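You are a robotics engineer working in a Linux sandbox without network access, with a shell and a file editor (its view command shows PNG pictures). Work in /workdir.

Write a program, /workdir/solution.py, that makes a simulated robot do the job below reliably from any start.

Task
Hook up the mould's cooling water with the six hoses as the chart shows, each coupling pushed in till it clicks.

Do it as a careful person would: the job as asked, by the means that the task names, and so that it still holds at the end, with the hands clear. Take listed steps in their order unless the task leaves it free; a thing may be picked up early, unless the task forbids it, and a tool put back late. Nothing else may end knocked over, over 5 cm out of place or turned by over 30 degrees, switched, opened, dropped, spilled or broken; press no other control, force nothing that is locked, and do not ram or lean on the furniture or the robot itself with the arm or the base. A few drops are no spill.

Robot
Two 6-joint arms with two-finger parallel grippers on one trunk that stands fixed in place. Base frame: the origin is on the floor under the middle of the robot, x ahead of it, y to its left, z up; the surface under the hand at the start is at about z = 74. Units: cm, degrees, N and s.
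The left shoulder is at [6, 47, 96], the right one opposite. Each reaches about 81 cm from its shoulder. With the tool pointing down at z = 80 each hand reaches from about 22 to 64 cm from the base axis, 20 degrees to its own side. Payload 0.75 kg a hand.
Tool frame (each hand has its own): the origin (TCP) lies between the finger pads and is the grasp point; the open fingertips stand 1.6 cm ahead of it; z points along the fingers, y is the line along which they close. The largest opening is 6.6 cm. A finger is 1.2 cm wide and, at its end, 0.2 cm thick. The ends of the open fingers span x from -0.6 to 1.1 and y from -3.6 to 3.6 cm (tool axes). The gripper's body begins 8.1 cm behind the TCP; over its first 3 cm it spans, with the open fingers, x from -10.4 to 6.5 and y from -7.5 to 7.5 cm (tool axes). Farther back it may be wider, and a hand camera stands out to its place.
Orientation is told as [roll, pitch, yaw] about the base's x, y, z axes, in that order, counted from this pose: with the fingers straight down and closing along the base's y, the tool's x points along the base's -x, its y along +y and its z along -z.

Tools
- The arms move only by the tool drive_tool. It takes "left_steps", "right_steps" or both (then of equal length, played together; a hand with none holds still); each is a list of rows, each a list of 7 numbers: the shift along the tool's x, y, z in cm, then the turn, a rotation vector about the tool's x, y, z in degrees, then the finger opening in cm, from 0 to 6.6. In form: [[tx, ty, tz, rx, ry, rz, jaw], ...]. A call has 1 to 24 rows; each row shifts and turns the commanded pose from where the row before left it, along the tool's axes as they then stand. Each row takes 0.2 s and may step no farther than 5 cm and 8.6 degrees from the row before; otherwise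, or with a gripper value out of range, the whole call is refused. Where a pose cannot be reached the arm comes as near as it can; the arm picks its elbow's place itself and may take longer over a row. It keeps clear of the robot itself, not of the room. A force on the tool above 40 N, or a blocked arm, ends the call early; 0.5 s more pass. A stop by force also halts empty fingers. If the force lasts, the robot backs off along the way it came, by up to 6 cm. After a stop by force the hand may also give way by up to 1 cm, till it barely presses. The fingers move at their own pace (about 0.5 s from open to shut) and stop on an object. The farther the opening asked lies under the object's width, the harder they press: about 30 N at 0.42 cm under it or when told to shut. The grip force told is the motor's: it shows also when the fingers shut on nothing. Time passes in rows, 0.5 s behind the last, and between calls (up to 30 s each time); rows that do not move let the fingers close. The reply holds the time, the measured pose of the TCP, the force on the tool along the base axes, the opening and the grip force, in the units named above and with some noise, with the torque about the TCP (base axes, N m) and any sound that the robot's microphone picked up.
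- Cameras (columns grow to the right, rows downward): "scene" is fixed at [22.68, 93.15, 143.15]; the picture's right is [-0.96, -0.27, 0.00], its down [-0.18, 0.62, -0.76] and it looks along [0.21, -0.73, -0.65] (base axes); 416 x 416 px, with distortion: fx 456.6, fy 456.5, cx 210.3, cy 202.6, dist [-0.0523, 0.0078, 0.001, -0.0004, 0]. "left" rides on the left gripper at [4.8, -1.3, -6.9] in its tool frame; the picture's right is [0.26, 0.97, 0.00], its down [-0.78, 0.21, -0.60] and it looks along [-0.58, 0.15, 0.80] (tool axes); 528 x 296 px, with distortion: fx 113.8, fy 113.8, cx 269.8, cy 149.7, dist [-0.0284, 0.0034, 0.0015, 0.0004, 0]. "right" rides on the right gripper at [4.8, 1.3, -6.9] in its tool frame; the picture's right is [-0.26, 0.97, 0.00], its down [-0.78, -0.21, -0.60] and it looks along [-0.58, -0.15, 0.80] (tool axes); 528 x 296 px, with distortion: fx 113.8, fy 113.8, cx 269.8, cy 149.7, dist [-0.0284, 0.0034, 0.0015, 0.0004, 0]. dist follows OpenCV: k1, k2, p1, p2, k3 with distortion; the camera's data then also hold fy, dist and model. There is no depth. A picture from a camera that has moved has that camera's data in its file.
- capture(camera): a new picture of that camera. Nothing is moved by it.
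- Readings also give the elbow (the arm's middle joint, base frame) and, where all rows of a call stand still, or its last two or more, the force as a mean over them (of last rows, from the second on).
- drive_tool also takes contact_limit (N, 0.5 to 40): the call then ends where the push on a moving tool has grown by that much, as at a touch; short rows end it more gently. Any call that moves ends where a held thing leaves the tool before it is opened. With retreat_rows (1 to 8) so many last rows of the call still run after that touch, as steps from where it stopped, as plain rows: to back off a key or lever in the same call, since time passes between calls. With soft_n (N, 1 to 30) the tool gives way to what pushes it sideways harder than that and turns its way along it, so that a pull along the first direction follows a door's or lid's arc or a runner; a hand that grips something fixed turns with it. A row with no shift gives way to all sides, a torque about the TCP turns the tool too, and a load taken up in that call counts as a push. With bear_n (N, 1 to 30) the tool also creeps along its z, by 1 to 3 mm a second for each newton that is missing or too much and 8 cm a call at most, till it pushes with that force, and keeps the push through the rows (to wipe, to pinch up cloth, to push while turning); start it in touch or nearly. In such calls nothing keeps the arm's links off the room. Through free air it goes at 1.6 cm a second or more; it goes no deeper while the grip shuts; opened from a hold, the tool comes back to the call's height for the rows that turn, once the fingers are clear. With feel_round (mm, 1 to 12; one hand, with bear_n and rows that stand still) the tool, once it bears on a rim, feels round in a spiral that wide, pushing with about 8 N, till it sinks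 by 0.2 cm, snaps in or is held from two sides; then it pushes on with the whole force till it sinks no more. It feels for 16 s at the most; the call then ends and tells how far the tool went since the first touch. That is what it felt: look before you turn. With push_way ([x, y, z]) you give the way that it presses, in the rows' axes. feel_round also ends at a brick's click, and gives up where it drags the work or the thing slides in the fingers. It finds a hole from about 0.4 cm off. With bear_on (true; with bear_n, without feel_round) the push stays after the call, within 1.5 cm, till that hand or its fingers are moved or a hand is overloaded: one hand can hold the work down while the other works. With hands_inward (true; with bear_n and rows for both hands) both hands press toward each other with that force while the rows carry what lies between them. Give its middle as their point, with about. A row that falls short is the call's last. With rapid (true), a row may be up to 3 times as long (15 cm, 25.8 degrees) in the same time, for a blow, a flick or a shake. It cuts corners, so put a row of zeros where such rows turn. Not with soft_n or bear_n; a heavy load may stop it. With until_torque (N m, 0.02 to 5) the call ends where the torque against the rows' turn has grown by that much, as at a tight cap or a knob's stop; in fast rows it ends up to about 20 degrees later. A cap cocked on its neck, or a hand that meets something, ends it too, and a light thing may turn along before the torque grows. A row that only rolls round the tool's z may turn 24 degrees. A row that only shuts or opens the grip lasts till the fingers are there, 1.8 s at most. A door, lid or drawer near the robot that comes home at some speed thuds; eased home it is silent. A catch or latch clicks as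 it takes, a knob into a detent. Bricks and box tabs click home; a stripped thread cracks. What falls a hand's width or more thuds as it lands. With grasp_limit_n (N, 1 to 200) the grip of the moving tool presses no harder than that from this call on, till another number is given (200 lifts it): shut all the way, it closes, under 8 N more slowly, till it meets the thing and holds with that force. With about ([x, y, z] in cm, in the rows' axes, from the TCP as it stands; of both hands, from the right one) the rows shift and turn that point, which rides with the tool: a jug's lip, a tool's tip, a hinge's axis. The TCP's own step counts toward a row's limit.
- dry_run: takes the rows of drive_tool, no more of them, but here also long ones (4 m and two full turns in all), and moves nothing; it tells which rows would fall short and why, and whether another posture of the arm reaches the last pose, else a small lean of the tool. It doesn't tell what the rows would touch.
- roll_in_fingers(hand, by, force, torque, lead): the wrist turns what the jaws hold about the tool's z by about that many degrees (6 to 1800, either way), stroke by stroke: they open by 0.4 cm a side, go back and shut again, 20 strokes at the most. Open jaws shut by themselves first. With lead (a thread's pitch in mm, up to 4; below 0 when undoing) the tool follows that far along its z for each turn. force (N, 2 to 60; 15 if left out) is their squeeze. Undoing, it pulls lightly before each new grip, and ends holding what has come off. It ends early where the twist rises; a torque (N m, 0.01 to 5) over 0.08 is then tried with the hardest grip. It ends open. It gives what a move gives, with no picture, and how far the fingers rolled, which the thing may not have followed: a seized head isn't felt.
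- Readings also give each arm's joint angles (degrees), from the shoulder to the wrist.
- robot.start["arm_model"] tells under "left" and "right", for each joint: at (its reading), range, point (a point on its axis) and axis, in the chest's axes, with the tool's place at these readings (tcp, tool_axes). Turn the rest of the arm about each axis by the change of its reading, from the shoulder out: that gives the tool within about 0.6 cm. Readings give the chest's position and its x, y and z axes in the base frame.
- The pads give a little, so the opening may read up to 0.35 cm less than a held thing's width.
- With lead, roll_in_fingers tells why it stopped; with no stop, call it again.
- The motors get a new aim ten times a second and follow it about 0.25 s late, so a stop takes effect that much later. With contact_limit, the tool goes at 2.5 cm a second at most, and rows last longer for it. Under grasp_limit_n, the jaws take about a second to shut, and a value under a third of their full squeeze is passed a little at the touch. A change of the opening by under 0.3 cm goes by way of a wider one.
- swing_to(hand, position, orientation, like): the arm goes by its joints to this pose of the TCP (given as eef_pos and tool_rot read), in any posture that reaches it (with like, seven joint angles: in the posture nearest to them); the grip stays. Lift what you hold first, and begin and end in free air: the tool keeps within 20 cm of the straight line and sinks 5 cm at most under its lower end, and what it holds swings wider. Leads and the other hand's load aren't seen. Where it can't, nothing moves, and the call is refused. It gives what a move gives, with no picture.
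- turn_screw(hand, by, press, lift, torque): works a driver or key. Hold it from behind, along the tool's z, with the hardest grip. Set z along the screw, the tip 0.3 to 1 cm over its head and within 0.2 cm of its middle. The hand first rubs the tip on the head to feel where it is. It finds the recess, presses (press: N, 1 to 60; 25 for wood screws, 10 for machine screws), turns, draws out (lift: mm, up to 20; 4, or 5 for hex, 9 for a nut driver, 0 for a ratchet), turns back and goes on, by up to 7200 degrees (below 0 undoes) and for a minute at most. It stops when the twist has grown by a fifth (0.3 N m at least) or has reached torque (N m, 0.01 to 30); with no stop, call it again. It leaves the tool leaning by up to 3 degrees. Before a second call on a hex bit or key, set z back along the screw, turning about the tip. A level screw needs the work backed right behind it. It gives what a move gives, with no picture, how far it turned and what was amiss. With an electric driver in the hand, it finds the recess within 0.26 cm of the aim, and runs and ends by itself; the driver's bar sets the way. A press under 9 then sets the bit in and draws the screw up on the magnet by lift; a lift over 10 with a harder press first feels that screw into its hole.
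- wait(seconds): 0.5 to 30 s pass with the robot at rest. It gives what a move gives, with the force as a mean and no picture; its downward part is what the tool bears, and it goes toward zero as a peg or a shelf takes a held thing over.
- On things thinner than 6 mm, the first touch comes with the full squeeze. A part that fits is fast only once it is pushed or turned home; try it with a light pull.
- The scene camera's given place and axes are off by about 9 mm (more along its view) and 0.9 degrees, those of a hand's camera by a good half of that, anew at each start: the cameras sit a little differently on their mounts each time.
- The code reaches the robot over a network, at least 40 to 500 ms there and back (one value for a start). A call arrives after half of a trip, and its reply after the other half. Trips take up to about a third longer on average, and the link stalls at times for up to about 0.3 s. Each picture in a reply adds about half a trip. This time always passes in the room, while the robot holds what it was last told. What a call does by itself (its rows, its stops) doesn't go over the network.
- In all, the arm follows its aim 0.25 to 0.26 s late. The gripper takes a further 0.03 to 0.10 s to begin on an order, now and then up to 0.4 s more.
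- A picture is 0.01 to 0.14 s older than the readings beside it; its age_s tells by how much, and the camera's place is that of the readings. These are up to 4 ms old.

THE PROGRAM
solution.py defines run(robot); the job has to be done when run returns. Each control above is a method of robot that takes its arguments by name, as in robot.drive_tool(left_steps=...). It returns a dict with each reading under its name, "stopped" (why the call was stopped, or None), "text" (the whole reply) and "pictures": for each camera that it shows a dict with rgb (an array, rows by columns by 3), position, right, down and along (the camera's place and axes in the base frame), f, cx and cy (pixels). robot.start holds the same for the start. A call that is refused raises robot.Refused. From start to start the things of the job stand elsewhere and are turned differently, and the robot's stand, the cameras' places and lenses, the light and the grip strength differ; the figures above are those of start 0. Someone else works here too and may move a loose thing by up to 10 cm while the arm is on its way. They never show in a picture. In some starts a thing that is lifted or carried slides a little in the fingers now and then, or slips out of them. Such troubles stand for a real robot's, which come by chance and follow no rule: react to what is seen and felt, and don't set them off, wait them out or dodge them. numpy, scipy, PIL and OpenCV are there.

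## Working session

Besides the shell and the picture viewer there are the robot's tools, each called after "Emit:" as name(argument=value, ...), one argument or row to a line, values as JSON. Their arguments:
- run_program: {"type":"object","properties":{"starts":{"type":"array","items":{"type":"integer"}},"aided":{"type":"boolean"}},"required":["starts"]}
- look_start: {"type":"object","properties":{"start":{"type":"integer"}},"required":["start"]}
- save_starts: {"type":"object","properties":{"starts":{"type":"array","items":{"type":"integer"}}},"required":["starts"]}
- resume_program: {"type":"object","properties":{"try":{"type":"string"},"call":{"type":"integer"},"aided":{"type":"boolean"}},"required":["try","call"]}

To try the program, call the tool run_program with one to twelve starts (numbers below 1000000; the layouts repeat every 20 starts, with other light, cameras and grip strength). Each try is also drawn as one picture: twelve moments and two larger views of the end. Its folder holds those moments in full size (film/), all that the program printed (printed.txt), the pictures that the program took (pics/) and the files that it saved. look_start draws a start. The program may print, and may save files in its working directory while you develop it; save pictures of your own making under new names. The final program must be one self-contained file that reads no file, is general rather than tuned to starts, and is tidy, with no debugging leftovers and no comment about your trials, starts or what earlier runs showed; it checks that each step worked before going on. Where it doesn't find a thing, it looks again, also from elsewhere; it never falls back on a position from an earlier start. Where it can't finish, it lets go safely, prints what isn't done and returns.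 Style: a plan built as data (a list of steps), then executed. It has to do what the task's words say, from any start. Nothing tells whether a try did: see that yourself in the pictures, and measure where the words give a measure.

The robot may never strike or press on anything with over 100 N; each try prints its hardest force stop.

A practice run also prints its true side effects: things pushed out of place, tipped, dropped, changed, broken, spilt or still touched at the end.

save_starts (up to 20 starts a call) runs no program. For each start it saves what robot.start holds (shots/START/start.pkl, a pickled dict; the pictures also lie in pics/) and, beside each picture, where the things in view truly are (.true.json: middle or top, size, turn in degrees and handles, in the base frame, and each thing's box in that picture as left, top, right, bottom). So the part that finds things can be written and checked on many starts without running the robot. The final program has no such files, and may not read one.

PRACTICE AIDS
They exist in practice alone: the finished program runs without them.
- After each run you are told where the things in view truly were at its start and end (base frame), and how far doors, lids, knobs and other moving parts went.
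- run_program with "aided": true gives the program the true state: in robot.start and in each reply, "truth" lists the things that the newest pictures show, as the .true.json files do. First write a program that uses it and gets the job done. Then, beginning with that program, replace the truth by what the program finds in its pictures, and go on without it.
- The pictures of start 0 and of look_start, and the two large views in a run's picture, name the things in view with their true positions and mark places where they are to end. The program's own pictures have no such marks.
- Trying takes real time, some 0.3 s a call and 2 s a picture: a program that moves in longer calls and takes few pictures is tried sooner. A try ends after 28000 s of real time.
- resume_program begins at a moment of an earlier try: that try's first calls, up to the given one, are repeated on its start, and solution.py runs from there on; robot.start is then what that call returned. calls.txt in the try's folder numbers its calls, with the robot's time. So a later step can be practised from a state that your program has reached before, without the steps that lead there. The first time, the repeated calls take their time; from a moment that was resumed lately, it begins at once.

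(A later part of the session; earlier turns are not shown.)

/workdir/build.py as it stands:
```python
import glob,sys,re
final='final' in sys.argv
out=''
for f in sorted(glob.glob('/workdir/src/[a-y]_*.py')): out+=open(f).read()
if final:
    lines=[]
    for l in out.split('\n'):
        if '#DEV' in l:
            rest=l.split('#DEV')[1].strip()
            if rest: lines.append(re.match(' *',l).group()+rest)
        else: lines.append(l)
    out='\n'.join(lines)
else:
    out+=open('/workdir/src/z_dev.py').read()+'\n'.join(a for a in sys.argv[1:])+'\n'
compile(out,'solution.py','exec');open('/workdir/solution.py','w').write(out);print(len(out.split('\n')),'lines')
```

Emit:
run_program(
  starts=[262,173,197,179,176,180,167,168,282,171],
  aided=true,
)

```text
start 262: the program ran to its end; ended at 856 s after 515 calls; force stops 0; side effects: none; picture: runs/034_start262/film.png
truly, at the start (base frame, cm): black hose middle [35.3, 23.3, 74.6]; hose coupling middle [44.8, 24.1, 74.9], turned -108.0 degrees; hose coupling middle [42.6, 17.2, 74.9], turned -108.0 degrees; red hose middle [34.9, 3.0, 74.6]; hose coupling middle [41.7, 10.6, 74.9], turned -62.0 degrees; hose coupling middle [45.1, 4.3, 74.9], turned -62.0 degrees; blue hose middle [31.9, -10.8, 74.6]; hose coupling middle [43.3, -5.7, 74.9], turned -83.0 degrees; hose coupling middle [44.2, -12.9, 74.9], turned -83.0 degrees; blue hose middle [42.2, -16.1, 76.4]; hose coupling middle [53.7, -19.9, 74.9], turned -125.0 degrees; hose coupling middle [49.6, -25.7, 74.9], turned -125.0 degrees; red hose middle [30.3, -27.7, 74.6]; hose coupling middle [38.6, -21.7, 74.9], turned -75.0 degrees; hose coupling middle [40.5, -28.7, 74.9], turned -75.0 degrees; black hose middle [41.4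, -39.0, 74.6]
truly, at the end (base frame, cm): black hose middle [48.0, 8.2, 77.8]; hose coupling middle [55.0, 15.0, 78.2], turned -71.0 degrees; hose coupling middle [57.6, 7.3, 78.3], turned -71.0 degrees; red hose middle [49.0, -4.7, 77.3]; hose coupling middle [60.3, -0.9, 78.1], turned -75.0 degrees; hose coupling middle [56.4, -8.8, 78.2], turned -88.0 degrees; blue hose middle [46.4, -5.1, 76.7]; hose coupling middle [59.1, 3.0, 78.1], turned -72.0 degrees; hose coupling middle [56.4, -12.8, 78.1], turned -91.0 degrees; blue hose middle [45.8, -24.9, 78.9]; hose coupling middle [56.4, -17.2, 78.2], turned -89.0 degrees; hose coupling middle [58.0, -33.3, 78.2], turned -104.0 degrees; red hose middle [48.2, -25.3, 77.5]; hose coupling middle [56.4, -21.3, 78.2], turned -91.0 degrees; hose coupling middle [59.0, -29.3, 78.2], turned -102.0 degrees; black hose middle [47.5, -39.8, 77.6]
All six hoses are connected.

start 173: the program ran to its end; ended at 810 s after 497 calls; force stops 0; side effects: none; picture: runs/034_start173/film.png
truly, at the start (base frame, cm): black hose middle [45.1, 42.0, 74.6]; hose coupling middle [51.9, 48.7, 74.9], turned -68.0 degrees; hose coupling middle [54.7, 42.0, 74.9], turned -68.0 degrees; red hose middle [30.4, 23.6, 74.6]; hose coupling middle [40.1, 27.3, 74.9], turned -90.0 degrees; hose coupling middle [40.1, 20.1, 74.9], turned -89.0 degrees; blue hose middle [26.4, 5.9, 74.6]; hose coupling middle [38.5, 8.9, 74.9], turned -93.0 degrees; hose coupling middle [38.2, 1.7, 74.9], turned -93.0 degrees; blue hose middle [25.9, -9.0, 74.6]; hose coupling middle [36.9, -3.2, 74.9], turned -79.0 degrees; hose coupling middle [38.3, -10.2, 74.9], turned -79.0 degrees; red hose middle [29.0, -22.8, 74.6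]; hose coupling middle [38.6, -19.1, 74.9], turned -89.0 degrees; hose coupling middle [38.8, -26.1, 74.9], turned -88.0 degrees; black hose middle [33.3, -36.2, 74.6]
truly, at the end (base frame, cm): black hose middle [42.8, 24.0, 77.6]; hose coupling middle [50.0, 30.6, 78.2], turned -73.0 degrees; hose coupling middle [52.4, 22.8, 78.2], turned -73.0 degrees; red hose middle [43.8, 10.4, 77.4]; hose coupling middle [54.9, 14.4, 78.2], turned -75.0 degrees; hose coupling middle [51.4, 6.2, 78.2], turned -88.0 degrees; blue hose middle [40.9, -8.3, 76.7]; hose coupling middle [51.4, -2.1, 78.1], turned -90.0 degrees; hose coupling middle [53.3, -15.8, 78.1], turned -112.0 degrees; blue hose middle [41.2, 10.2, 76.9]; hose coupling middle [53.8, 18.3, 78.2], turned -72.0 degrees; hose coupling middle [51.3, 2.2, 78.1], turned -91.0 degrees; red hose middle [43.9, -8.9, 77.0]; hose coupling middle [51.4, -6.2, 78.2], turned -92.0 degrees; hose coupling middle [54.9, -12.0, 78.1], turned -108.0 degrees; black hose middle [41.8, -20.2, 77.6]
All six hoses are connected.

start 197: the program ran to its end; ended at 777 s after 497 calls; force stops 0; side effects: none; picture: runs/034_start197/film.png
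truly, at the start (base frame, cm): black hose middle [31.1, 25.7, 74.6]; hose coupling middle [37.0, 33.3, 74.9], turned -60.0 degrees; hose coupling middle [40.6, 27.0, 74.9], turned -60.0 degrees; red hose middle [30.3, 11.5, 75.1]; hose coupling middle [38.6, 16.7, 75.0], turned -78.0 degrees; hose coupling middle [39.9, 13.4, 74.9], turned -60.0 degrees; blue hose middle [26.3, 6.9, 74.8]; hose coupling middle [38.1, 4.6, 75.0], turned -117.0 degrees; hose coupling middle [36.6, 0.4, 74.9], turned -106.0 degrees; blue hose middle [30.7, -15.5, 74.6]; hose coupling middle [39.2, -6.4, 74.9], turned -60.0 degrees; hose coupling middle [42.8, -12.6, 74.9], turned -60.0 degrees; red hose middle [40.6, -26.4, 75.2]; hose coupling middle [49.8, -22.2, 74.9], turned -87.0 degrees; hose coupling middle [50.3, -29.4, 75.0], turned -85.0 degrees; black hose middle [26.1, -29.2, 74.6]
truly, at the end (base frame, cm): black hose middle [40.2, 15.9, 77.7]; hose coupling middle [47.2, 22.7, 78.2], turned -70.0 degrees; hose coupling middle [49.9, 15.0, 78.2], turned -71.0 degrees; red hose middle [42.5, 3.3, 78.0]; hose coupling middle [51.4, 1.2, 78.2], turned 93.0 degrees; hose coupling middle [52.8, 6.8, 78.1], turned 105.0 degrees; blue hose middle [39.8, 2.7, 76.9]; hose coupling middle [51.4, 10.6, 78.2], turned -71.0 degrees; hose coupling middle [51.3, -2.9, 78.2], turned -91.0 degrees; blue hose middle [41.9, -15.8, 77.1]; hose coupling middle [51.4, -7.2, 78.2], turned -88.0 degrees; hose coupling middle [55.2, -22.6, 78.2], turned -93.0 degrees; red hose middle [44.1, -15.9, 78.5]; hose coupling middle [51.4, -11.3, 78.2], turned -90.0 degrees; hose coupling middle [55.4, -18.5, 78.2], turned -91.0 degrees; black hose middle [46.0, -30.9, 78.3]
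All six hoses are connected.

start 179: the program ran to its end; ended at 877 s after 488 calls; force stops 0; side effects: none; picture: runs/034_start179/film.png
truly, at the start (base frame, cm): black hose middle [42.8, 31.9, 74.6]; hose coupling middle [52.3, 33.3, 74.9], turned -104.0 degrees; hose coupling middle [50.6, 26.3, 74.9], turned -104.0 degrees; red hose middle [30.9, 2.5, 74.6]; hose coupling middle [40.6, 6.1, 74.9], turned -90.0 degrees; hose coupling middle [40.6, -1.1, 74.9], turned -90.0 degrees; blue hose middle [34.5, -10.6, 74.6]; hose coupling middle [46.6, -7.6, 74.9], turned -93.0 degrees; hose coupling middle [46.3, -14.8, 74.9], turned -93.0 degrees; blue hose middle [33.3, -19.7, 77.1]; hose coupling middle [44.7, -18.5, 75.0], turned 111.0 degrees; hose coupling middle [44.9, -20.3, 75.4], turned 18.0 degrees; red hose middle [24.6, -25.5, 74.6]; hose coupling middle [34.1, -21.5, 74.9], turned -89.0 degrees; hose coupling middle [34.3, -29.1, 74.9], turned -90.0 degrees; black hose middle [32.5, -47.7, 74.6]
truly, at the end (base frame, cm): black hose middle [40.8, 9.1, 77.6]; hose coupling middle [48.7, 14.7, 78.1], turned -80.0 degrees; hose coupling middle [50.2, 6.7, 78.2], turned -81.0 degrees; red hose middle [42.0, -5.8, 77.3]; hose coupling middle [51.8, -1.9, 78.1], turned -83.0 degrees; hose coupling middle [51.4, -8.7, 78.2], turned -90.0 degrees; blue hose middle [39.7, -6.1, 77.2]; hose coupling middle [51.1, 2.1, 78.2], turned -78.0 degrees; hose coupling middle [51.4, -12.9, 78.2], turned -90.0 degrees; blue hose middle [41.4, -23.2, 77.2]; hose coupling middle [54.4, -30.4, 78.1], turned 66.0 degrees; hose coupling middle [51.4, -17.1, 78.1], turned 90.0 degrees; red hose middle [44.7, -24.1, 76.7]; hose coupling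 middle [51.4, -21.3, 78.2], turned -91.0 degrees; hose coupling middle [56.1, -26.7, 78.1], turned -107.0 degrees; black hose middle [42.7, -34.5, 77.6]
All six hoses are connected.

start 176: the program ran to its end; ended at 785 s after 490 calls; force stops 0; side effects: none; picture: runs/034_start176/film.png
truly, at the start (base frame, cm): black hose middle [52.6, 35.6, 74.6]; hose coupling middle [62.1, 34.2, 74.9], turned -120.0 degrees; hose coupling middle [58.5, 28.0, 74.9], turned -120.0 degrees; red hose middle [33.1, 4.8, 74.6]; hose coupling middle [42.2, 9.0, 74.9], turned -85.0 degrees; hose coupling middle [42.9, 3.8, 74.9], turned -75.0 degrees; blue hose middle [32.3, -15.1, 75.2]; hose coupling middle [43.5, -12.3, 75.2], turned 117.0 degrees; hose coupling middle [43.7, -15.2, 75.0], turned 77.0 degrees; blue hose middle [41.6, -20.8, 74.6]; hose coupling middle [53.7, -17.6, 74.9], turned -92.0 degrees; hose coupling middle [53.4, -24.8, 74.9], turned -92.0 degrees; red hose middle [31.7, -30.5, 74.6]; hose coupling middle [41.8, -28.6, 74.9], turned -100.0 degrees; hose coupling middle [40.5, -35.7, 74.9], turned -100.0 degrees; black hose middle [35.7, -51.5, 74.6]
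truly, at the end (base frame, cm): black hose middle [44.8, 11.7, 77.7]; hose coupling middle [52.8, 17.2, 78.2], turned -81.0 degrees; hose coupling middle [54.1, 9.2, 78.2], turned -81.0 degrees; red hose middle [46.4, -5.0, 77.5]; hose coupling middle [55.5, 0.4, 78.2], turned -80.0 degrees; hose coupling middle [56.4, -8.7, 78.2], turned -90.0 degrees; blue hose middle [44.2, -5.2, 77.8]; hose coupling middle [56.4, -12.8, 78.2], turned 88.0 degrees; hose coupling middle [54.8, 4.5, 78.2], turned 102.0 degrees; blue hose middle [45.9, -24.4, 76.7]; hose coupling middle [56.4, -17.2, 78.1], turned -89.0 degrees; hose coupling middle [58.0, -33.4, 78.2], turned -116.0 degrees; red hose middle [48.8, -25.0, 77.1]; hose coupling middle [56.4, -21.2, 78.2], turned -92.0 degrees; hose coupling middle [59.8, -29.7, 78.1], turned -113.0 degrees; black hose middle [46.2, -37.2, 77.6]
All six hoses are connected.

start 180: the program ran to its end; ended at 631 s after 407 calls; force stops 0; side effects: none; picture: runs/034_start180/film.png
truly, at the start (base frame, cm): black hose middle [46.5, 57.3, 74.6]; hose coupling middle [56.1, 57.3, 74.9], turned -112.0 degrees; hose coupling middle [53.4, 50.6, 74.9], turned -112.0 degrees; red hose middle [34.2, 38.8, 74.6]; hose coupling middle [44.5, 39.0, 74.9], turned -109.0 degrees; hose coupling middle [42.2, 32.2, 74.9], turned -109.0 degrees; blue hose middle [33.0, 19.2, 74.6]; hose coupling middle [45.4, 17.9, 74.9], turned -113.0 degrees; hose coupling middle [42.7, 11.3, 74.9], turned -113.0 degrees; blue hose middle [26.4, 3.1, 74.6]; hose coupling middle [38.8, 4.1, 74.9], turned -103.0 degrees; hose coupling middle [37.3, -3.0, 74.9], turned -102.0 degrees; red hose middle [29.7, -9.9, 74.6]; hose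 coupling middle [39.9, -8.3, 74.9], turned -102.0 degrees; hose coupling middle [38.4, -15.4, 74.9], turned -102.0 degrees; black hose middle [33.9, -29.3, 74.6]
truly, at the end (base frame, cm): black hose middle [47.1, 37.5, 77.6]; hose coupling middle [56.5, 40.2, 78.2], turned -99.0 degrees; hose coupling middle [55.3, 32.1, 78.2], turned -99.0 degrees; red hose middle [43.2, 21.2, 77.5]; hose coupling middle [54.0, 23.4, 78.2], turned -98.0 degrees; hose coupling middle [51.4, 16.3, 78.2], turned -90.0 degrees; blue hose middle [41.6, 21.2, 77.0]; hose coupling middle [54.5, 27.5, 78.2], turned -96.0 degrees; hose coupling middle [51.4, 12.2, 78.2], turned -92.0 degrees; blue hose middle [40.8, 1.0, 76.7]; hose coupling middle [51.4, 7.9, 78.2], turned -89.0 degrees; hose coupling middle [52.8, -7.9, 78.1], turned -116.0 degrees; red hose middle [43.9, 0.5, 76.8]; hose coupling middle [51.4, 3.8, 78.2], turned -93.0 degrees; hose coupling middle [54.7, -4.3, 78.1], turned -111.0 degrees; black hose middle [41.0, -11.5, 77.7]
All six hoses are connected.

start 167: the program ran to its end; ended at 692 s after 405 calls; force stops 0; side effects: none; picture: runs/034_start167/film.png
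truly, at the start (base frame, cm): black hose middle [52.2, 34.9, 74.6]; hose coupling middle [59.6, 41.0, 74.9], turned -73.0 degrees; hose coupling middle [61.7, 34.2, 74.9], turned -72.0 degrees; red hose middle [37.1, 14.5, 74.6]; hose coupling middle [47.3, 16.0, 74.9], turned -102.0 degrees; hose coupling middle [45.8, 9.0, 74.9], turned -102.0 degrees; blue hose middle [32.1, -0.5, 74.6]; hose coupling middle [44.6, -0.2, 74.9], turned -106.0 degrees; hose coupling middle [42.6, -7.2, 74.9], turned -106.0 degrees; blue hose middle [34.4, -18.7, 74.6]; hose coupling middle [46.4, -15.3, 74.9], turned -91.0 degrees; hose coupling middle [46.3, -22.5, 74.9], turned -91.0 degrees; red hose middle [27.8, -30.1, 74.6]; hose coupling middle [36.2, -24.2, 74.9], turned -76.0 degrees; hose coupling middle [38.0, -31.2, 74.9], turned -76.0 degrees; black hose middle [34.7, -44.1, 74.6]
truly, at the end (base frame, cm): black hose middle [44.3, 16.9, 77.6]; hose coupling middle [53.5, 20.3, 78.1], turned -95.0 degrees; hose coupling middle [52.8, 12.2, 78.2], turned -96.0 degrees; red hose middle [44.8, -1.4, 77.4]; hose coupling middle [52.0, 3.3, 78.2], turned -94.0 degrees; hose coupling middle [56.3, -3.8, 78.2], turned -88.0 degrees; blue hose middle [43.0, -1.0, 77.0]; hose coupling middle [52.3, 7.4, 78.2], turned -93.0 degrees; hose coupling middle [56.4, -7.8, 78.2], turned -92.0 degrees; blue hose middle [42.9, -18.0, 76.8]; hose coupling middle [56.4, -12.1, 78.1], turned -89.0 degrees; hose coupling middle [52.2, -26.7, 78.2], turned -95.0 degrees; red hose middle [45.0, -18.1, 77.5]; hose coupling middle [56.4, -16.3, 78.2], turned -90.0 degrees; hose coupling middle [52.4, -22.6, 78.2], turned -92.0 degrees; black hose middle [43.1, -35.1, 77.7]
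All six hoses are connected.

start 168: the program ran to its end; ended at 734 s after 453 calls; force stops 0; side effects: none; picture: runs/034_start168/film.png
truly, at the start (base frame, cm): black hose middle [46.5, 33.5, 74.6]; hose coupling middle [53.6, 39.8, 74.9], turned -71.0 degrees; hose coupling middle [56.0, 33.0, 74.9], turned -71.0 degrees; red hose middle [35.4, 21.4, 74.6]; hose coupling middle [45.4, 18.9, 74.9], turned -124.0 degrees; hose coupling middle [41.3, 13.0, 74.9], turned -124.0 degrees; blue hose middle [29.3, 5.2, 74.6]; hose coupling middle [41.7, 6.8, 74.9], turned -99.0 degrees; hose coupling middle [40.5, -0.3, 74.9], turned -99.0 degrees; blue hose middle [34.7, -9.4, 74.6]; hose coupling middle [46.7, -6.0, 74.9], turned -91.0 degrees; hose coupling middle [46.6, -13.2, 74.9], turned -91.0 degrees; red hose middle [35.7, -21.5, 74.6]; hose coupling middle [46.0, -20.9, 74.9], turned -107.0 degrees; hose coupling middle [43.9, -27.8, 74.9], turned -107.0 degrees; black hose middle [45.8, -50.8, 74.6]
truly, at the end (base frame, cm): black hose middle [46.0, 22.0, 77.7]; hose coupling middle [54.8, 26.3, 78.2], turned -89.0 degrees; hose coupling middle [54.9, 18.1, 78.2], turned -89.0 degrees; red hose middle [46.1, 4.6, 77.7]; hose coupling middle [55.0, 9.3, 78.2], turned -89.0 degrees; hose coupling middle [56.4, 1.3, 78.2], turned -88.0 degrees; blue hose middle [44.2, 4.9, 77.0]; hose coupling middle [54.9, 13.4, 78.2], turned -87.0 degrees; hose coupling middle [56.4, -2.8, 78.1], turned -92.0 degrees; blue hose middle [43.5, -13.1, 77.0]; hose coupling middle [56.4, -7.1, 78.2], turned -88.0 degrees; hose coupling middle [53.6, -21.4, 78.1], turned -93.0 degrees; red hose middle [45.6, -13.4, 77.4]; hose coupling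 middle [56.4, -11.3, 78.2], turned -91.0 degrees; hose coupling middle [53.8, -17.3, 78.2], turned -92.0 degrees; black hose middle [44.5, -29.9, 77.7]
All six hoses are connected.

start 282: the program ran to its end; ended at 976 s after 487 calls; force stops 0; side effects: none; picture: runs/034_start282/film.png
truly, at the start (base frame, cm): black hose middle [35.3, 23.3, 74.6]; hose coupling middle [44.8, 24.1, 74.9], turned -108.0 degrees; hose coupling middle [42.6, 17.2, 74.9], turned -108.0 degrees; red hose middle [34.9, 3.0, 74.6]; hose coupling middle [41.7, 10.6, 74.9], turned -62.0 degrees; hose coupling middle [45.1, 4.3, 74.9], turned -62.0 degrees; blue hose middle [31.9, -10.8, 74.6]; hose coupling middle [43.3, -5.7, 74.9], turned -83.0 degrees; hose coupling middle [44.2, -12.9, 74.9], turned -83.0 degrees; blue hose middle [42.2, -16.1, 76.4]; hose coupling middle [53.7, -19.9, 74.9], turned -125.0 degrees; hose coupling middle [49.6, -25.7, 74.9], turned -125.0 degrees; red hose middle [30.3, -27.7, 74.6]; hose coupling middle [38.6, -21.7, 74.9], turned -75.0 degrees; hose coupling middle [40.5, -28.7, 74.9], turned -75.0 degrees; black hose middle [41.4, -39.0, 74.6]
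truly, at the end (base frame, cm): black hose middle [48.0, 8.2, 77.6]; hose coupling middle [55.0, 15.0, 78.1], turned -71.0 degrees; hose coupling middle [57.6, 7.3, 78.2], turned -71.0 degrees; red hose middle [49.0, -4.7, 77.3]; hose coupling middle [60.3, -0.9, 78.1], turned -75.0 degrees; blue hose middle [46.4, -5.1, 76.7]; hose coupling middle [59.1, 2.9, 78.1], turned -72.0 degrees; hose coupling middle [56.4, -12.8, 78.1], turned -91.0 degrees; blue hose middle [45.8, -24.9, 78.8]; hose coupling middle [56.4, -17.2, 78.2], turned -89.0 degrees; hose coupling middle [58.0, -33.3, 78.1], turned -104.0 degrees; red hose middle [48.2, -25.3, 77.5]; hose coupling middle [59.0, -29.3, 78.2], turned -102.0 degrees; black hose middle [47.5, -39.8, 77.6]; hose coupling middle [57.0, -37.9, 78.2], turned -103.0 degrees; hose coupling middle [55.1, -45.8, 78.2], turned -103.0 degrees
All six hoses are connected.

start 171: the program ran to its end; ended at 671 s after 431 calls; force stops 0; side effects: none; picture: runs/034_start171/film.png
truly, at the start (base frame, cm): black hose middle [50.8, 39.5, 74.6]; hose coupling middle [60.3, 39.8, 74.9], turned -110.0 degrees; hose coupling middle [57.8, 33.0, 74.9], turned -110.0 degrees; red hose middle [34.3, 26.6, 74.6]; hose coupling middle [44.1, 29.6, 74.9], turned -94.0 degrees; hose coupling middle [43.7, 22.4, 74.9], turned -94.0 degrees; blue hose middle [32.6, 5.5, 74.6]; hose coupling middle [44.9, 3.0, 74.9], turned -118.0 degrees; hose coupling middle [41.5, -3.3, 74.9], turned -118.0 degrees; blue hose middle [39.8, -6.9, 75.6]; hose coupling middle [51.1, -2.6, 74.9], turned -86.0 degrees; hose coupling middle [51.9, -9.9, 75.0], turned -84.0 degrees; red hose middle [38.5, -22.4, 74.6]; hose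 coupling middle [48.8, -23.0, 74.9], turned -113.0 degrees; hose coupling middle [45.9, -29.6, 74.9], turned -113.0 degrees; black hose middle [29.0, -44.8, 74.6]
truly, at the end (base frame, cm): black hose middle [45.2, 24.1, 77.6]; hose coupling middle [54.7, 26.5, 78.1], turned -101.0 degrees; hose coupling middle [53.1, 18.5, 78.2], turned -102.0 degrees; red hose middle [44.5, 4.8, 77.6]; hose coupling middle [51.3, 9.7, 78.2], turned -99.0 degrees; hose coupling middle [56.3, 1.4, 78.2], turned -91.0 degrees; blue hose middle [43.1, 5.1, 76.9]; hose coupling middle [52.1, 13.8, 78.2], turned -98.0 degrees; hose coupling middle [56.4, -2.8, 78.2], turned -92.0 degrees; blue hose middle [45.7, -16.8, 78.9]; hose coupling middle [56.4, -7.2, 78.2], turned -87.0 degrees; hose coupling middle [57.3, -24.8, 78.2], turned -80.0 degrees; red hose middle [46.9, -16.8, 77.6]; hose coupling middle [56.4, -11.4, 78.2], turned -89.0 degrees; hose coupling middle [56.4, -20.7, 78.2], turned -79.0 degrees; black hose middle [50.7, -35.4, 77.7]
All six hoses are connected.
```

```bash
cd /workdir/dev; python3 sum.py 034_262 034_173 034_197 034_179 034_176 034_180 034_167 034_168 034_282 034_171 | grep -E '##|FAIL|Xc|EXCE|ASTRAY|NO-|PULL|EMPTY|L[3-9]' | cut -c1-260
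```

```text
## 034_262
263 c139 p37 L3 >T l k0.0 p15
## 034_173
175 c95 p26 L2 >6 l k0.6 p25 t14 h25 h26 P14@0.0 h19 h20 P14@-0.1 h21 h22 P14@0.2 FAIL
376 c221 p53 L4 >P l k0.0 p15
433 c252 p64 L8 >5 r k0.7 p20 t12 h21 h21 P25@1.3!
## 034_197
504 c310 p77 L3 >7 r k0.0 p15 t6 h14 h14 SWEEP [-0.03  8.    4.5 ] P19@1.4!
## 034_179
628 c336 p77 L3 >4 r k2.2 p30 r6 h30 h31 P23@1.0!
## 034_176
250 c139 p37 L3 >T l k0.0 p15
## 034_180
## 034_167
## 034_168
313 c183 p44 L2 >5 r k0.9 p30 t12 h27?0.55,?0.68 h12?0.38 FAIL
## 034_282
312 c140 p37 L3 >T l k0.0 p15
536 c248 p59 L2 >6 r k0.9 p10 t10 h-9 E8.50 FAIL
## 034_171
223 c127 p29 L1 >4 l k1.1 p35 h42?0.47 E2.25 h39?0.42 FAIL
```

```bash
cd /workdir; python3 build.py final; awk 'length>100' solution.py; grep -nE 'note\(|LOG|DEV|STEPS|truth' solution.py; sed -n 1,410p solution.py
```

```text
1817 lines
"""Hooks up the mould's cooling water: six hoses, twelve couplings, each pushed in till it clicks.

The hand cameras find the ports and the couplings. Each coupling is gripped by its sleeve,
measured in the fingers right in front of its port, led along the port's axis and pushed home.
Lengths are in cm and forces in N.
"""
import copy
import functools
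import itertools
from dataclasses import dataclass

import cv2
import numpy as np
from scipy.optimize import least_squares
from scipy.spatial.transform import Rotation
from scipy.special import ndtr

# The ports from left to right, and the blue, red and black hose of each half, as on the chart.
PORTS = ['cavity outer LOOP', 'cavity inner LOOP', 'IN 1', 'OUT 1',
         'RETURN 1', 'SUPPLY 1', 'SUPPLY 2', 'RETURN 2',
         'OUT 2', 'IN 2', 'core inner LOOP', 'core outer LOOP']
CHART = [[('SUPPLY 1', 'IN 1'), ('RETURN 1', 'OUT 1'), ('cavity inner LOOP', 'cavity outer LOOP')],
         [('SUPPLY 2', 'IN 2'), ('RETURN 2', 'OUT 2'), ('core inner LOOP', 'core outer LOOP')]]

# Cavity half, manifold and core half: ring colours and the ports' distances from the first one.
BLOCKS = [(('black', 'black', 'blue', 'red'), np.array([0, 8.2, 12.8, 17.0])),
          (('red', 'blue', 'blue', 'red'), np.array([0, 4.2, 8.4, 12.6])),
          (('red', 'blue', 'black', 'black'), np.array([0, 4.2, 8.8, 17.0]))]
BLOCK_RIMS = (2.5, 3.2, 2.5)
PORT_COLOURS = [colour for colours, _ in BLOCKS for colour in colours]
PORT_RADII = np.array([0.44, 0.86, 1.33])
TABLE_Z = 74.0
PORT_Z = TABLE_Z + 4.2
LYING_Z = TABLE_Z + 0.87

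# A coupling along its axis, counted from its middle: from, to, radius, what it is made of.
PARTS = [(-3.9, -3.0, 0.46, 'colour'), (-3.0, -1.8, 0.58, 'steel'), (-1.8, 0.8, 0.87, 'colour'),
         (0.8, 1.6, 0.92, 'brass'), (1.6, 3.0, 0.41, 'brass')]
TIP = 3.0
SLEEVE = -0.7
FERRULE = -2.65
DETENT = 1.0
SEATED = 1.4
# Fingers that stay farther apart than this hold the sleeve.
SLEEVE_WIDTH = 1.42
# Where along a coupling the fingers may take it, and at what cost. Only a grip on the sleeve
# serves for plugging; by a thinner part it can be laid down in a better place.
SLEEVE_SPOTS = {SLEEVE: 0, -1.2: 1.1, 0.1: 1.5}
SPOTS = {**SLEEVE_SPOTS, FERRULE: 1.5, 2.2: 3.0, -4.0: 2.5, -5.5: 3.2, -7.0: 4.0}
HOSE_LENGTH = {'blue': 39.0, 'red': 30.0, 'black': 26.0}
HOSE_BEND = 3.6
# Where a hose's second end comes to lie once the first is plugged: ahead of that port, and toward
# its own. If the other hose of that half is there already, it has to lie outside a red one and
# inside a blue one. So the first end comes down by a detour, and a red one also sweeps aside
# before it goes in; of this, friction keeps the second end shifted by a little.
LANDING = {'blue': (-5.0, 11.6, 0), 'red': (-2.7, 9.5, 0), 'black': (-2.7, 8.0, 0)}
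DETOUR = {'blue': 10.0, 'red': -5.5, 'black': 0.0}
SWEEP = {'blue': 0.0, 'red': -8.0, 'black': 0.0}
SHIFT = {'blue': 1.2, 'red': -3.2, 'black': 0.0}

UP = np.array([0.0, 0.0, 1.0])
FINGERS_DOWN = np.diag([-1.0, 1.0, -1.0])


# ---------------------------------------------------------------- geometry

def norm(v):
    return np.linalg.norm(v, axis=-1)


def unit(v):
    return v / (norm(v)[..., None] + 1e-12)


def turn(rotvec):
    return cv2.Rodrigues(np.array(rotvec, float))[0]


def turn_of(R):
    return Rotation.from_matrix(R).as_rotvec()


def euler(order, degrees):
    return Rotation.from_euler(order, degrees, degrees=True).as_matrix()


def heading(yaw, rise=0.0):
    """Unit vectors for angles in radians."""
    yaw, rise = np.broadcast_arrays(yaw, rise)
    return np.stack([np.cos(yaw) * np.cos(rise), np.sin(yaw) * np.cos(rise), np.sin(rise)], -1)


def frame_along(axis):
    """Axes with x along the given one and y level."""
    side = unit(np.cross(UP, axis))
    return np.stack([axis, side, np.cross(axis, side)], -1)


def grid(*values):
    return np.array(list(itertools.product(*values)), float)


# ---------------------------------------------------------------- pictures

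# Weights of red, green and blue that tell a colour from grey.
TINT = {'brass': (0, 1.8, -1.8), 'red': (1.3, -1.8, 0.5), 'blue': (-1.2, 0, 1.2),
        'black': (-0.45, -0.45, -0.45)}

# Sections of a finger in the tool's axes: z, its span in x, and in y counted from its pad.
FINGER = [(1.6, (-0.05, 0.8), (0.03, 0.3)), (-1.0, (-0.95, 1.35), (0.27, 1.4)),
          (-3.5, (-1.7, 1.9), (0.55, 2.8)), (-5.5, (-2.0, 2.2), (0.9, 3.6))]
# The finger's edges that a hand camera sees: two points on each and the way outward.
FINGER_EDGES = np.array([[(-0.15, 0.04, 1.2), (-1.33, 0.37, -2.0), (0, -1, 0)],
                         [(0.89, 0.53, 1.2), (1.3, 1.36, -0.8), (1, 1, 0)]])


class View:
    """A hand camera's picture, balanced on the table's colour, with the camera's pose."""

    def __init__(self, picture, hand_p, hand_R, joints, width):
        self.joints, self.width = joints, width
        axes = np.array([picture['right'], picture['down'], picture['along']]).T
        self.mount_p = (np.array(picture['position']) - hand_p) @ hand_R
        self.mount_R = hand_R.T @ Rotation.from_matrix(axes).as_matrix()
        self.place(hand_p, hand_R)
        self.focal = np.array([picture['f'], picture.get('fy', picture['f'])])
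        self.middle = np.array([picture['cx'], picture['cy']])
        self.lens = np.array(picture.get('dist', np.zeros(5)))
        rgb = picture['rgb'].astype(np.float32)
        near = rgb[:len(rgb) * 2 // 5:2, ::2].reshape(-1, 3)
        white = np.median(near[near[:, 1] >= np.median(near[:, 1])], axis=0)
        self.rgb = rgb / np.maximum(white, 1)
        self.free = np.ones(rgb.shape[:2], np.float32)
        value = self.rgb.max(2)
        self.share = {
            name: np.clip(self.rgb @ np.float32(TINT[name]) * gain / (value + 0.1) - 0.25, 0, 1)
            for name, gain in dict(brass=3, red=1.6, blue=1.6).items()}
        self.share['black'] = np.clip((0.68 - value) / 0.28, 0, 1) * np.clip(
            1 - self.share['red'] - self.share['blue'] - self.share['brass'], 0, 1)

    def place(self, tool_p, tool_R):
        """Put the camera where it is when the tool has this pose."""
        self.p, self.R = tool_p + tool_R @ self.mount_p, tool_R @ self.mount_R

    def _bend(self, flat):
        k1, k2, p1, p2, k3 = self.lens
        x, y = flat[..., 0], flat[..., 1]
        r = np.minimum(x * x + y * y, 12)
        gain = 1 + r * (k1 + r * (k2 + r * k3))
        return np.stack([x * gain + 2 * p1 * x * y + p2 * (r + 2 * x * x),
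                         y * gain + p1 * (r + 2 * y * y) + 2 * p2 * x * y], -1)

    def pixel(self, points):
        local = (points - self.p) @ self.R
        flat = np.clip(local[..., :2] / np.maximum(local[..., 2:], 0.01), -9, 9)
        return self._bend(flat) * self.focal + self.middle

    def ray(self, pixels):
        bent = flat = (pixels - self.middle) / self.focal
        for _ in range(6):
            flat = flat + bent - self._bend(flat)
        return unit(np.concatenate([flat, np.ones_like(flat[..., :1])], -1) @ self.R.T)

    def on_level(self, rays, z):
        """Where rays from the camera meet the height z."""
        return self.p + rays * ((z - self.p[2]) / np.minimum(rays[..., 2], -0.01))[..., None]

    def sample(self, image, points):
        where = self.pixel(points).astype(np.float32).reshape(len(points), -1, 2)
        values = cv2.remap(image, where, None, cv2.INTER_LINEAR)
        return values.reshape(points.shape[:-1] + image.shape[2:])

    def hide(self, points):
        """Mark what lies behind the hull of these points as not seen."""
        hull = cv2.convexHull(np.round(self.pixel(points)).astype(np.int32))
        cv2.fillConvexPoly(self.free, hull, 0)


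def finger_corners(width, sign):
    return np.array([(x, sign * (width / 2 + y), z) for z, xs, ys in FINGER
                     for x in xs for y in ys])


def edge_offsets(view, points, normals, tints, reach):
    """For outline points: how many pixels away their edge is, its clearness, and cm per pixel."""
    size = 0.01 / (norm(view.pixel(points + 0.01 * normals) - view.pixel(points)) + 1e-6)
    steps = np.arange(-2 * reach - 2, 2 * reach + 2.1, 0.25)
    line = points[:, None] + normals[:, None] * (size[:, None] * steps)[..., None]
    profile = np.einsum('ijk,ik->ij', view.sample(view.rgb, line), tints)
    free = view.sample(view.free, line)
    fall = np.maximum(profile[:, :-8] - profile[:, 8:], 0) * free[:, :-8] * free[:, 8:]
    steps = steps[4:-4]
    offset = steps[(fall * np.exp(-0.25 * (steps / reach) ** 2)).argmax(1)]
    for _ in range(3):
        near = fall * np.exp(-((steps - offset[:, None]) / 2) ** 4)
        offset = (near ** 2 @ steps) / ((near ** 2).sum(1) + 1e-9)
    return offset, np.clip((near.max(1) - 0.06) / 0.2, 0, 1), size


def fit_outline(views, outline, p, R, spread, reaches=(3, 2.5, 2, 1.5, 1, 1, 1)):
    """Shift and turn a body till its outline lies on the edges in the views.

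    outline(eye) gives points, outward normals and tints in the body's axes. spread is how far
    the pose may be off, along these axes and in degrees about them. The result is the pose and
    the share of the outline that was found.
    """
    spread = np.r_[spread[:3], np.radians(spread[3:])]
    total, found = np.zeros(6), 0.0
    for reach in reaches:
        rows = []
        for view in views:
            points, normals, tints = outline((view.p - p) @ R)
            if len(points):
                offset, clear, size = edge_offsets(view, p + points @ R.T, normals @ R.T, tints,
                                                   reach)
                slope = np.c_[normals, np.cross(points, normals)] / size[:, None]
                rows.append(np.c_[slope, offset, clear])
        if not rows:
            return p, R, 0.0
        rows = np.vstack(rows)
        slope, offset, clear = rows[:, :6], rows[:, 6], rows[:, 7]
        step = np.zeros(6)
        for scale in (1.0, 0.6, 0.5):
            weight = clear / (1 + ((offset - slope @ step) / (scale * reach)) ** 2) / 0.7 ** 2
            step = np.linalg.solve(slope.T * weight @ slope + np.diag(spread ** -2),
                                   slope.T @ (weight * offset) - total / spread ** 2)
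        p, R, total = p + R @ step[:3], R @ turn(step[3:]), total + step
        found = np.mean((clear > 0.2) & (abs(offset - slope @ step) < 0.8))
    return p, R, found


def find_mount_error(views):
    """How far the fingers show from where the camera's given place has them."""
    view = copy.copy(views[0])
    view.rgb = np.max([other.rgb for other in views], axis=0)
    view.free = np.ones_like(view.free)
    view.place(np.zeros(3), np.eye(3))

    def outline(eye):
        points, normals = [], []
        for sign, (start, end, outward) in itertools.product((-1, 1), FINGER_EDGES):
            line = (np.linspace(start, end, 12) + [0, view.width / 2, 0]) * [1, sign, 1]
            across = unit(np.cross(line[-1] - line[0], line - eye))
            points.append(line)
            normals.append(across * np.sign(across @ (outward * [1, sign, 1]))[:, None])
        return np.vstack(points), np.vstack(normals), np.tile(TINT['black'], (48, 1))

    points, normals, _ = outline(view.p)
    shifts = grid(*[np.arange(-1.6, 1.7, 0.2)] * 3)[:, None]
    dark = np.clip((0.7 - view.rgb.max(2)) / 0.25, 0, 1)
    contrast = sum(weight * view.sample(dark, shifts + points + gap * normals).mean(1)
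                   for gap, weight in ((-0.15, 3), (0.15, -1), (0.5, -1), (0.9, -1)))
    return fit_outline([view], outline, shifts[contrast.argmax(), 0], np.eye(3),
                       (1, 1, 1, 0.3, 0.3, 0.4), (4, 3, 2, 1.5, 1))[0]


# ---------------------------------------------------------------- ports

RING_LOOK = {'red': (1.1, 0.23, 0.2), 'blue': (0.17, 0.45, 1.03), 'black': (0.17, 0.17, 0.17)}
OPPONENT = np.float32([[0.33, 0.33, 0.33], [0.9, -0.9, 0], [0.45, 0.45, -0.9]])


def port_template(colour, radius):
    half = int(radius * 1.3 + 1)
    distance = np.hypot(*np.mgrid[-half:half + 1, -half:half + 1])
    image = np.ones(distance.shape + (3,))
    looks = [(0.13, 0.13, 0.13), (1.15, 0.9, 0.42), RING_LOOK[colour]]
    for ring, look in zip(PORT_RADII[::-1], looks[::-1]):
        cover = ndtr((ring / PORT_RADII[2] * radius - distance) / 1.1)[..., None]
        image += cover * (look - image)
    return image.astype(np.float32) @ OPPONENT.T


def port_outline(colour, eye):
    angle = np.linspace(0, 2 * np.pi, 24, endpoint=False)
    outward = np.tile(np.c_[0 * angle, np.cos(angle), np.sin(angle)], (3, 1))
    points = outward * np.repeat(PORT_RADII, len(angle))[:, None]
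    hole, brass, ring = (np.array(TINT[name]) for name in ('black', 'brass', colour))
    tints = np.repeat([hole - brass, brass - ring, ring], len(angle), axis=0)
    return points, unit(np.cross(np.cross([1, 0, 0], outward), points - eye)), tints


def fit_port(views, colour, place, axis, spread=(1.5, 1, 1, 0.1, 1, 2), reaches=(2, 1.5, 1, 1)):
    place, _, found = fit_outline(views, lambda eye: port_outline(colour, eye), place,
                                  frame_along(axis), spread, reaches)
    return place, found


def find_rings(view):
    """The open ports in a view, from left to right: their colours and rough places."""
    scale, hits = 130, []
    across, down = np.meshgrid(np.arange(-240, 241) / scale, np.arange(0, 190) / scale)
    for ahead in heading(np.array([-0.28, 0, 0.28])):
        rays = ahead + across[..., None] * np.cross(ahead, UP) - down[..., None] * UP
        image = view.sample(view.rgb, view.p + rays) @ OPPONENT.T
        for radius, colour in itertools.product(4.2 * 1.17 ** np.arange(9), RING_LOOK):
            template = port_template(colour, radius)
            size = len(template)
            match = cv2.matchTemplate(image, template, cv2.TM_CCOEFF_NORMED)
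            peaks = (match > 0.7) & (match == cv2.dilate(match, np.ones((5, 5))))
            hits += [(match[y, x], colour, ahead,
                      rays[y + size // 2, x + size // 2] * scale * PORT_RADII[2] / radius)
                     for y, x in zip(*np.nonzero(peaks))
                     if image[y:y + size, x:x + size, 2].std() > 0.03]
    rings = []
    for _, colour, ahead, way in sorted(hits, key=lambda hit: -hit[0]):
        if all(norm(np.cross(place - view.p, unit(way))) > 1 for _, place in rings):
            place, found = fit_port([view], colour, view.p + way, ahead, (2, 2, 2, 0.1, 5, 15),
                                    (1, 1, 1, 1))
            if found > 0.6:
                rings.append((colour, place))
    return sorted(rings, key=lambda ring: -unit((ring[1] - view.p)[:2])[1])


def match_block(view, rings, block):
    """The four rings that make up a block and its pose (x, y, yaw), or None."""
    colours, offsets = BLOCKS[block]
    best, least = None, 25
    for chosen in itertools.combinations(rings, 4):
        if any((seen == 'red') != (due == 'red') for (seen, _), due in zip(chosen, colours)):
            continue
        rows, sides = [], []
        for (_, place), offset in zip(chosen, offsets):
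            along = np.outer(unit(place - view.p), unit(place - view.p))
            weight = ((np.eye(3) - along) / 0.004 + along / 0.05) / norm(place - view.p)
            rows.append(np.c_[weight, weight * offset])
            sides.append(weight @ place)
        line, misfit = np.linalg.lstsq(np.vstack(rows), np.hstack(sides), rcond=None)[:2]
        cost = misfit[0] + ((norm(line[3:]) - 1) / 0.05) ** 2 + (line[5] / 0.1) ** 2
        if cost < least:
            best, least = (chosen, (line[0], line[1], np.arctan2(line[3], -line[4]))), cost
    return best


def port_poses(blocks):
    """The mouths of the twelve ports and their axes, which point into the blocks."""
    axes = np.repeat(heading(blocks[:, 2]), 4, axis=0)
    first = np.repeat(np.c_[blocks[:, :2], [PORT_Z] * 3], 4, axis=0)
    offsets = np.hstack([offsets for _, offsets in BLOCKS])
    return first + offsets[:, None] * np.cross(axes, UP), axes


def pair_rings(view, blocks, within, rings):
    """The pixel of each port that one of the rings (colour, pixel) clearly is."""
    mouths, axes = port_poses(blocks)
    pairs = {}
    for colour, pixel in rings:
        ray = view.ray(pixel)
        off = norm(np.cross(mouths - view.p, ray))
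        port = int(off.argmin())
        if (off[port] < within and ray @ axes[port] > 0.5
                and (colour == 'red') == (PORT_COLOURS[port] == 'red')):
            pairs[port] = pixel
    return pairs if len(pairs) > 2 else {}


def adjust_survey(arms, sights):
    """Fit the blocks' poses and the errors of the arms to the sights: (hand, view, rings).

    The result is the poses and, for each arm, how far its joints are from their readings; or
    None while a block has not been seen whole.
    """
    guesses, pairs = [[], [], []], []
    for _, view, rings in sights:
        pairs.append({})
        for block in range(3):
            match = match_block(view, rings, block)
            if match:
                guesses[block].append(match[1])
                pairs[-1].update({4 * block + i: view.pixel(ring[1])
                                  for i, ring in enumerate(match[0])})
    if not all(guesses):
        return None
    spread = np.r_[np.tile(np.radians([0.7, 0.7, 0.7, 2, 2, 2]), 2),
                   np.tile([0.2, 0.2, 0.2, 0.006, 0.006, 0.006], 2),
                   np.tile([0.1, 0.1, 0.1, 0.003, 0.003, 0.003], len(sights))]

    def placed(x, index):
        """A view with the errors of its arm's joints, of its camera, and its own."""
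        hand, view = sights[index][0], copy.copy(sights[index][1])
        errors = x[9:].reshape(-1, 6)
        p, R = arms[hand].pose(view.joints + errors[hand])
        error = errors[2 + hand] + errors[4 + index]
        view.place(p + R @ (error[:3] - arms[hand].mount_error), R @ turn(error[3:]))
        return view

    def misfit(x):
        mouths = port_poses(x[:9].reshape(3, 3))[0]
        off = np.vstack([placed(x, index).pixel(mouths[list(pair)]) - list(pair.values())
                         for index, pair in enumerate(pairs) if pair])
        return np.r_[x[9:] / spread, off.ravel() / 0.25]

    x = np.r_[np.ravel([np.median(guess, axis=0) for guess in guesses]), 0 * spread]
    for within in (1.2, 0.4, None):
        x = least_squares(misfit, x, x_scale='jac', loss='soft_l1', f_scale=4, max_nfev=20).x
        if within:
            pairs = [pair_rings(placed(x, index), x[:9].reshape(3, 3), within,
                                [(colour, view.pixel(place)) for colour, place in rings])
                     for index, (_, view, rings) in enumerate(sights)]
            if len(set().union(*pairs)) < len(PORTS):
                return None
    return x[:9].reshape(3, 3), x[9:21].reshape(2, 6)


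# ---------------------------------------------------------------- couplings and hoses

@dataclass(eq=False)
class Coupling:
    """mate is the coupling at the other end of its hose. If that hose lies in a flat U, side tells
    where the mate lies: 1 to the left, -1 to the right. port is the one it sits in."""
```

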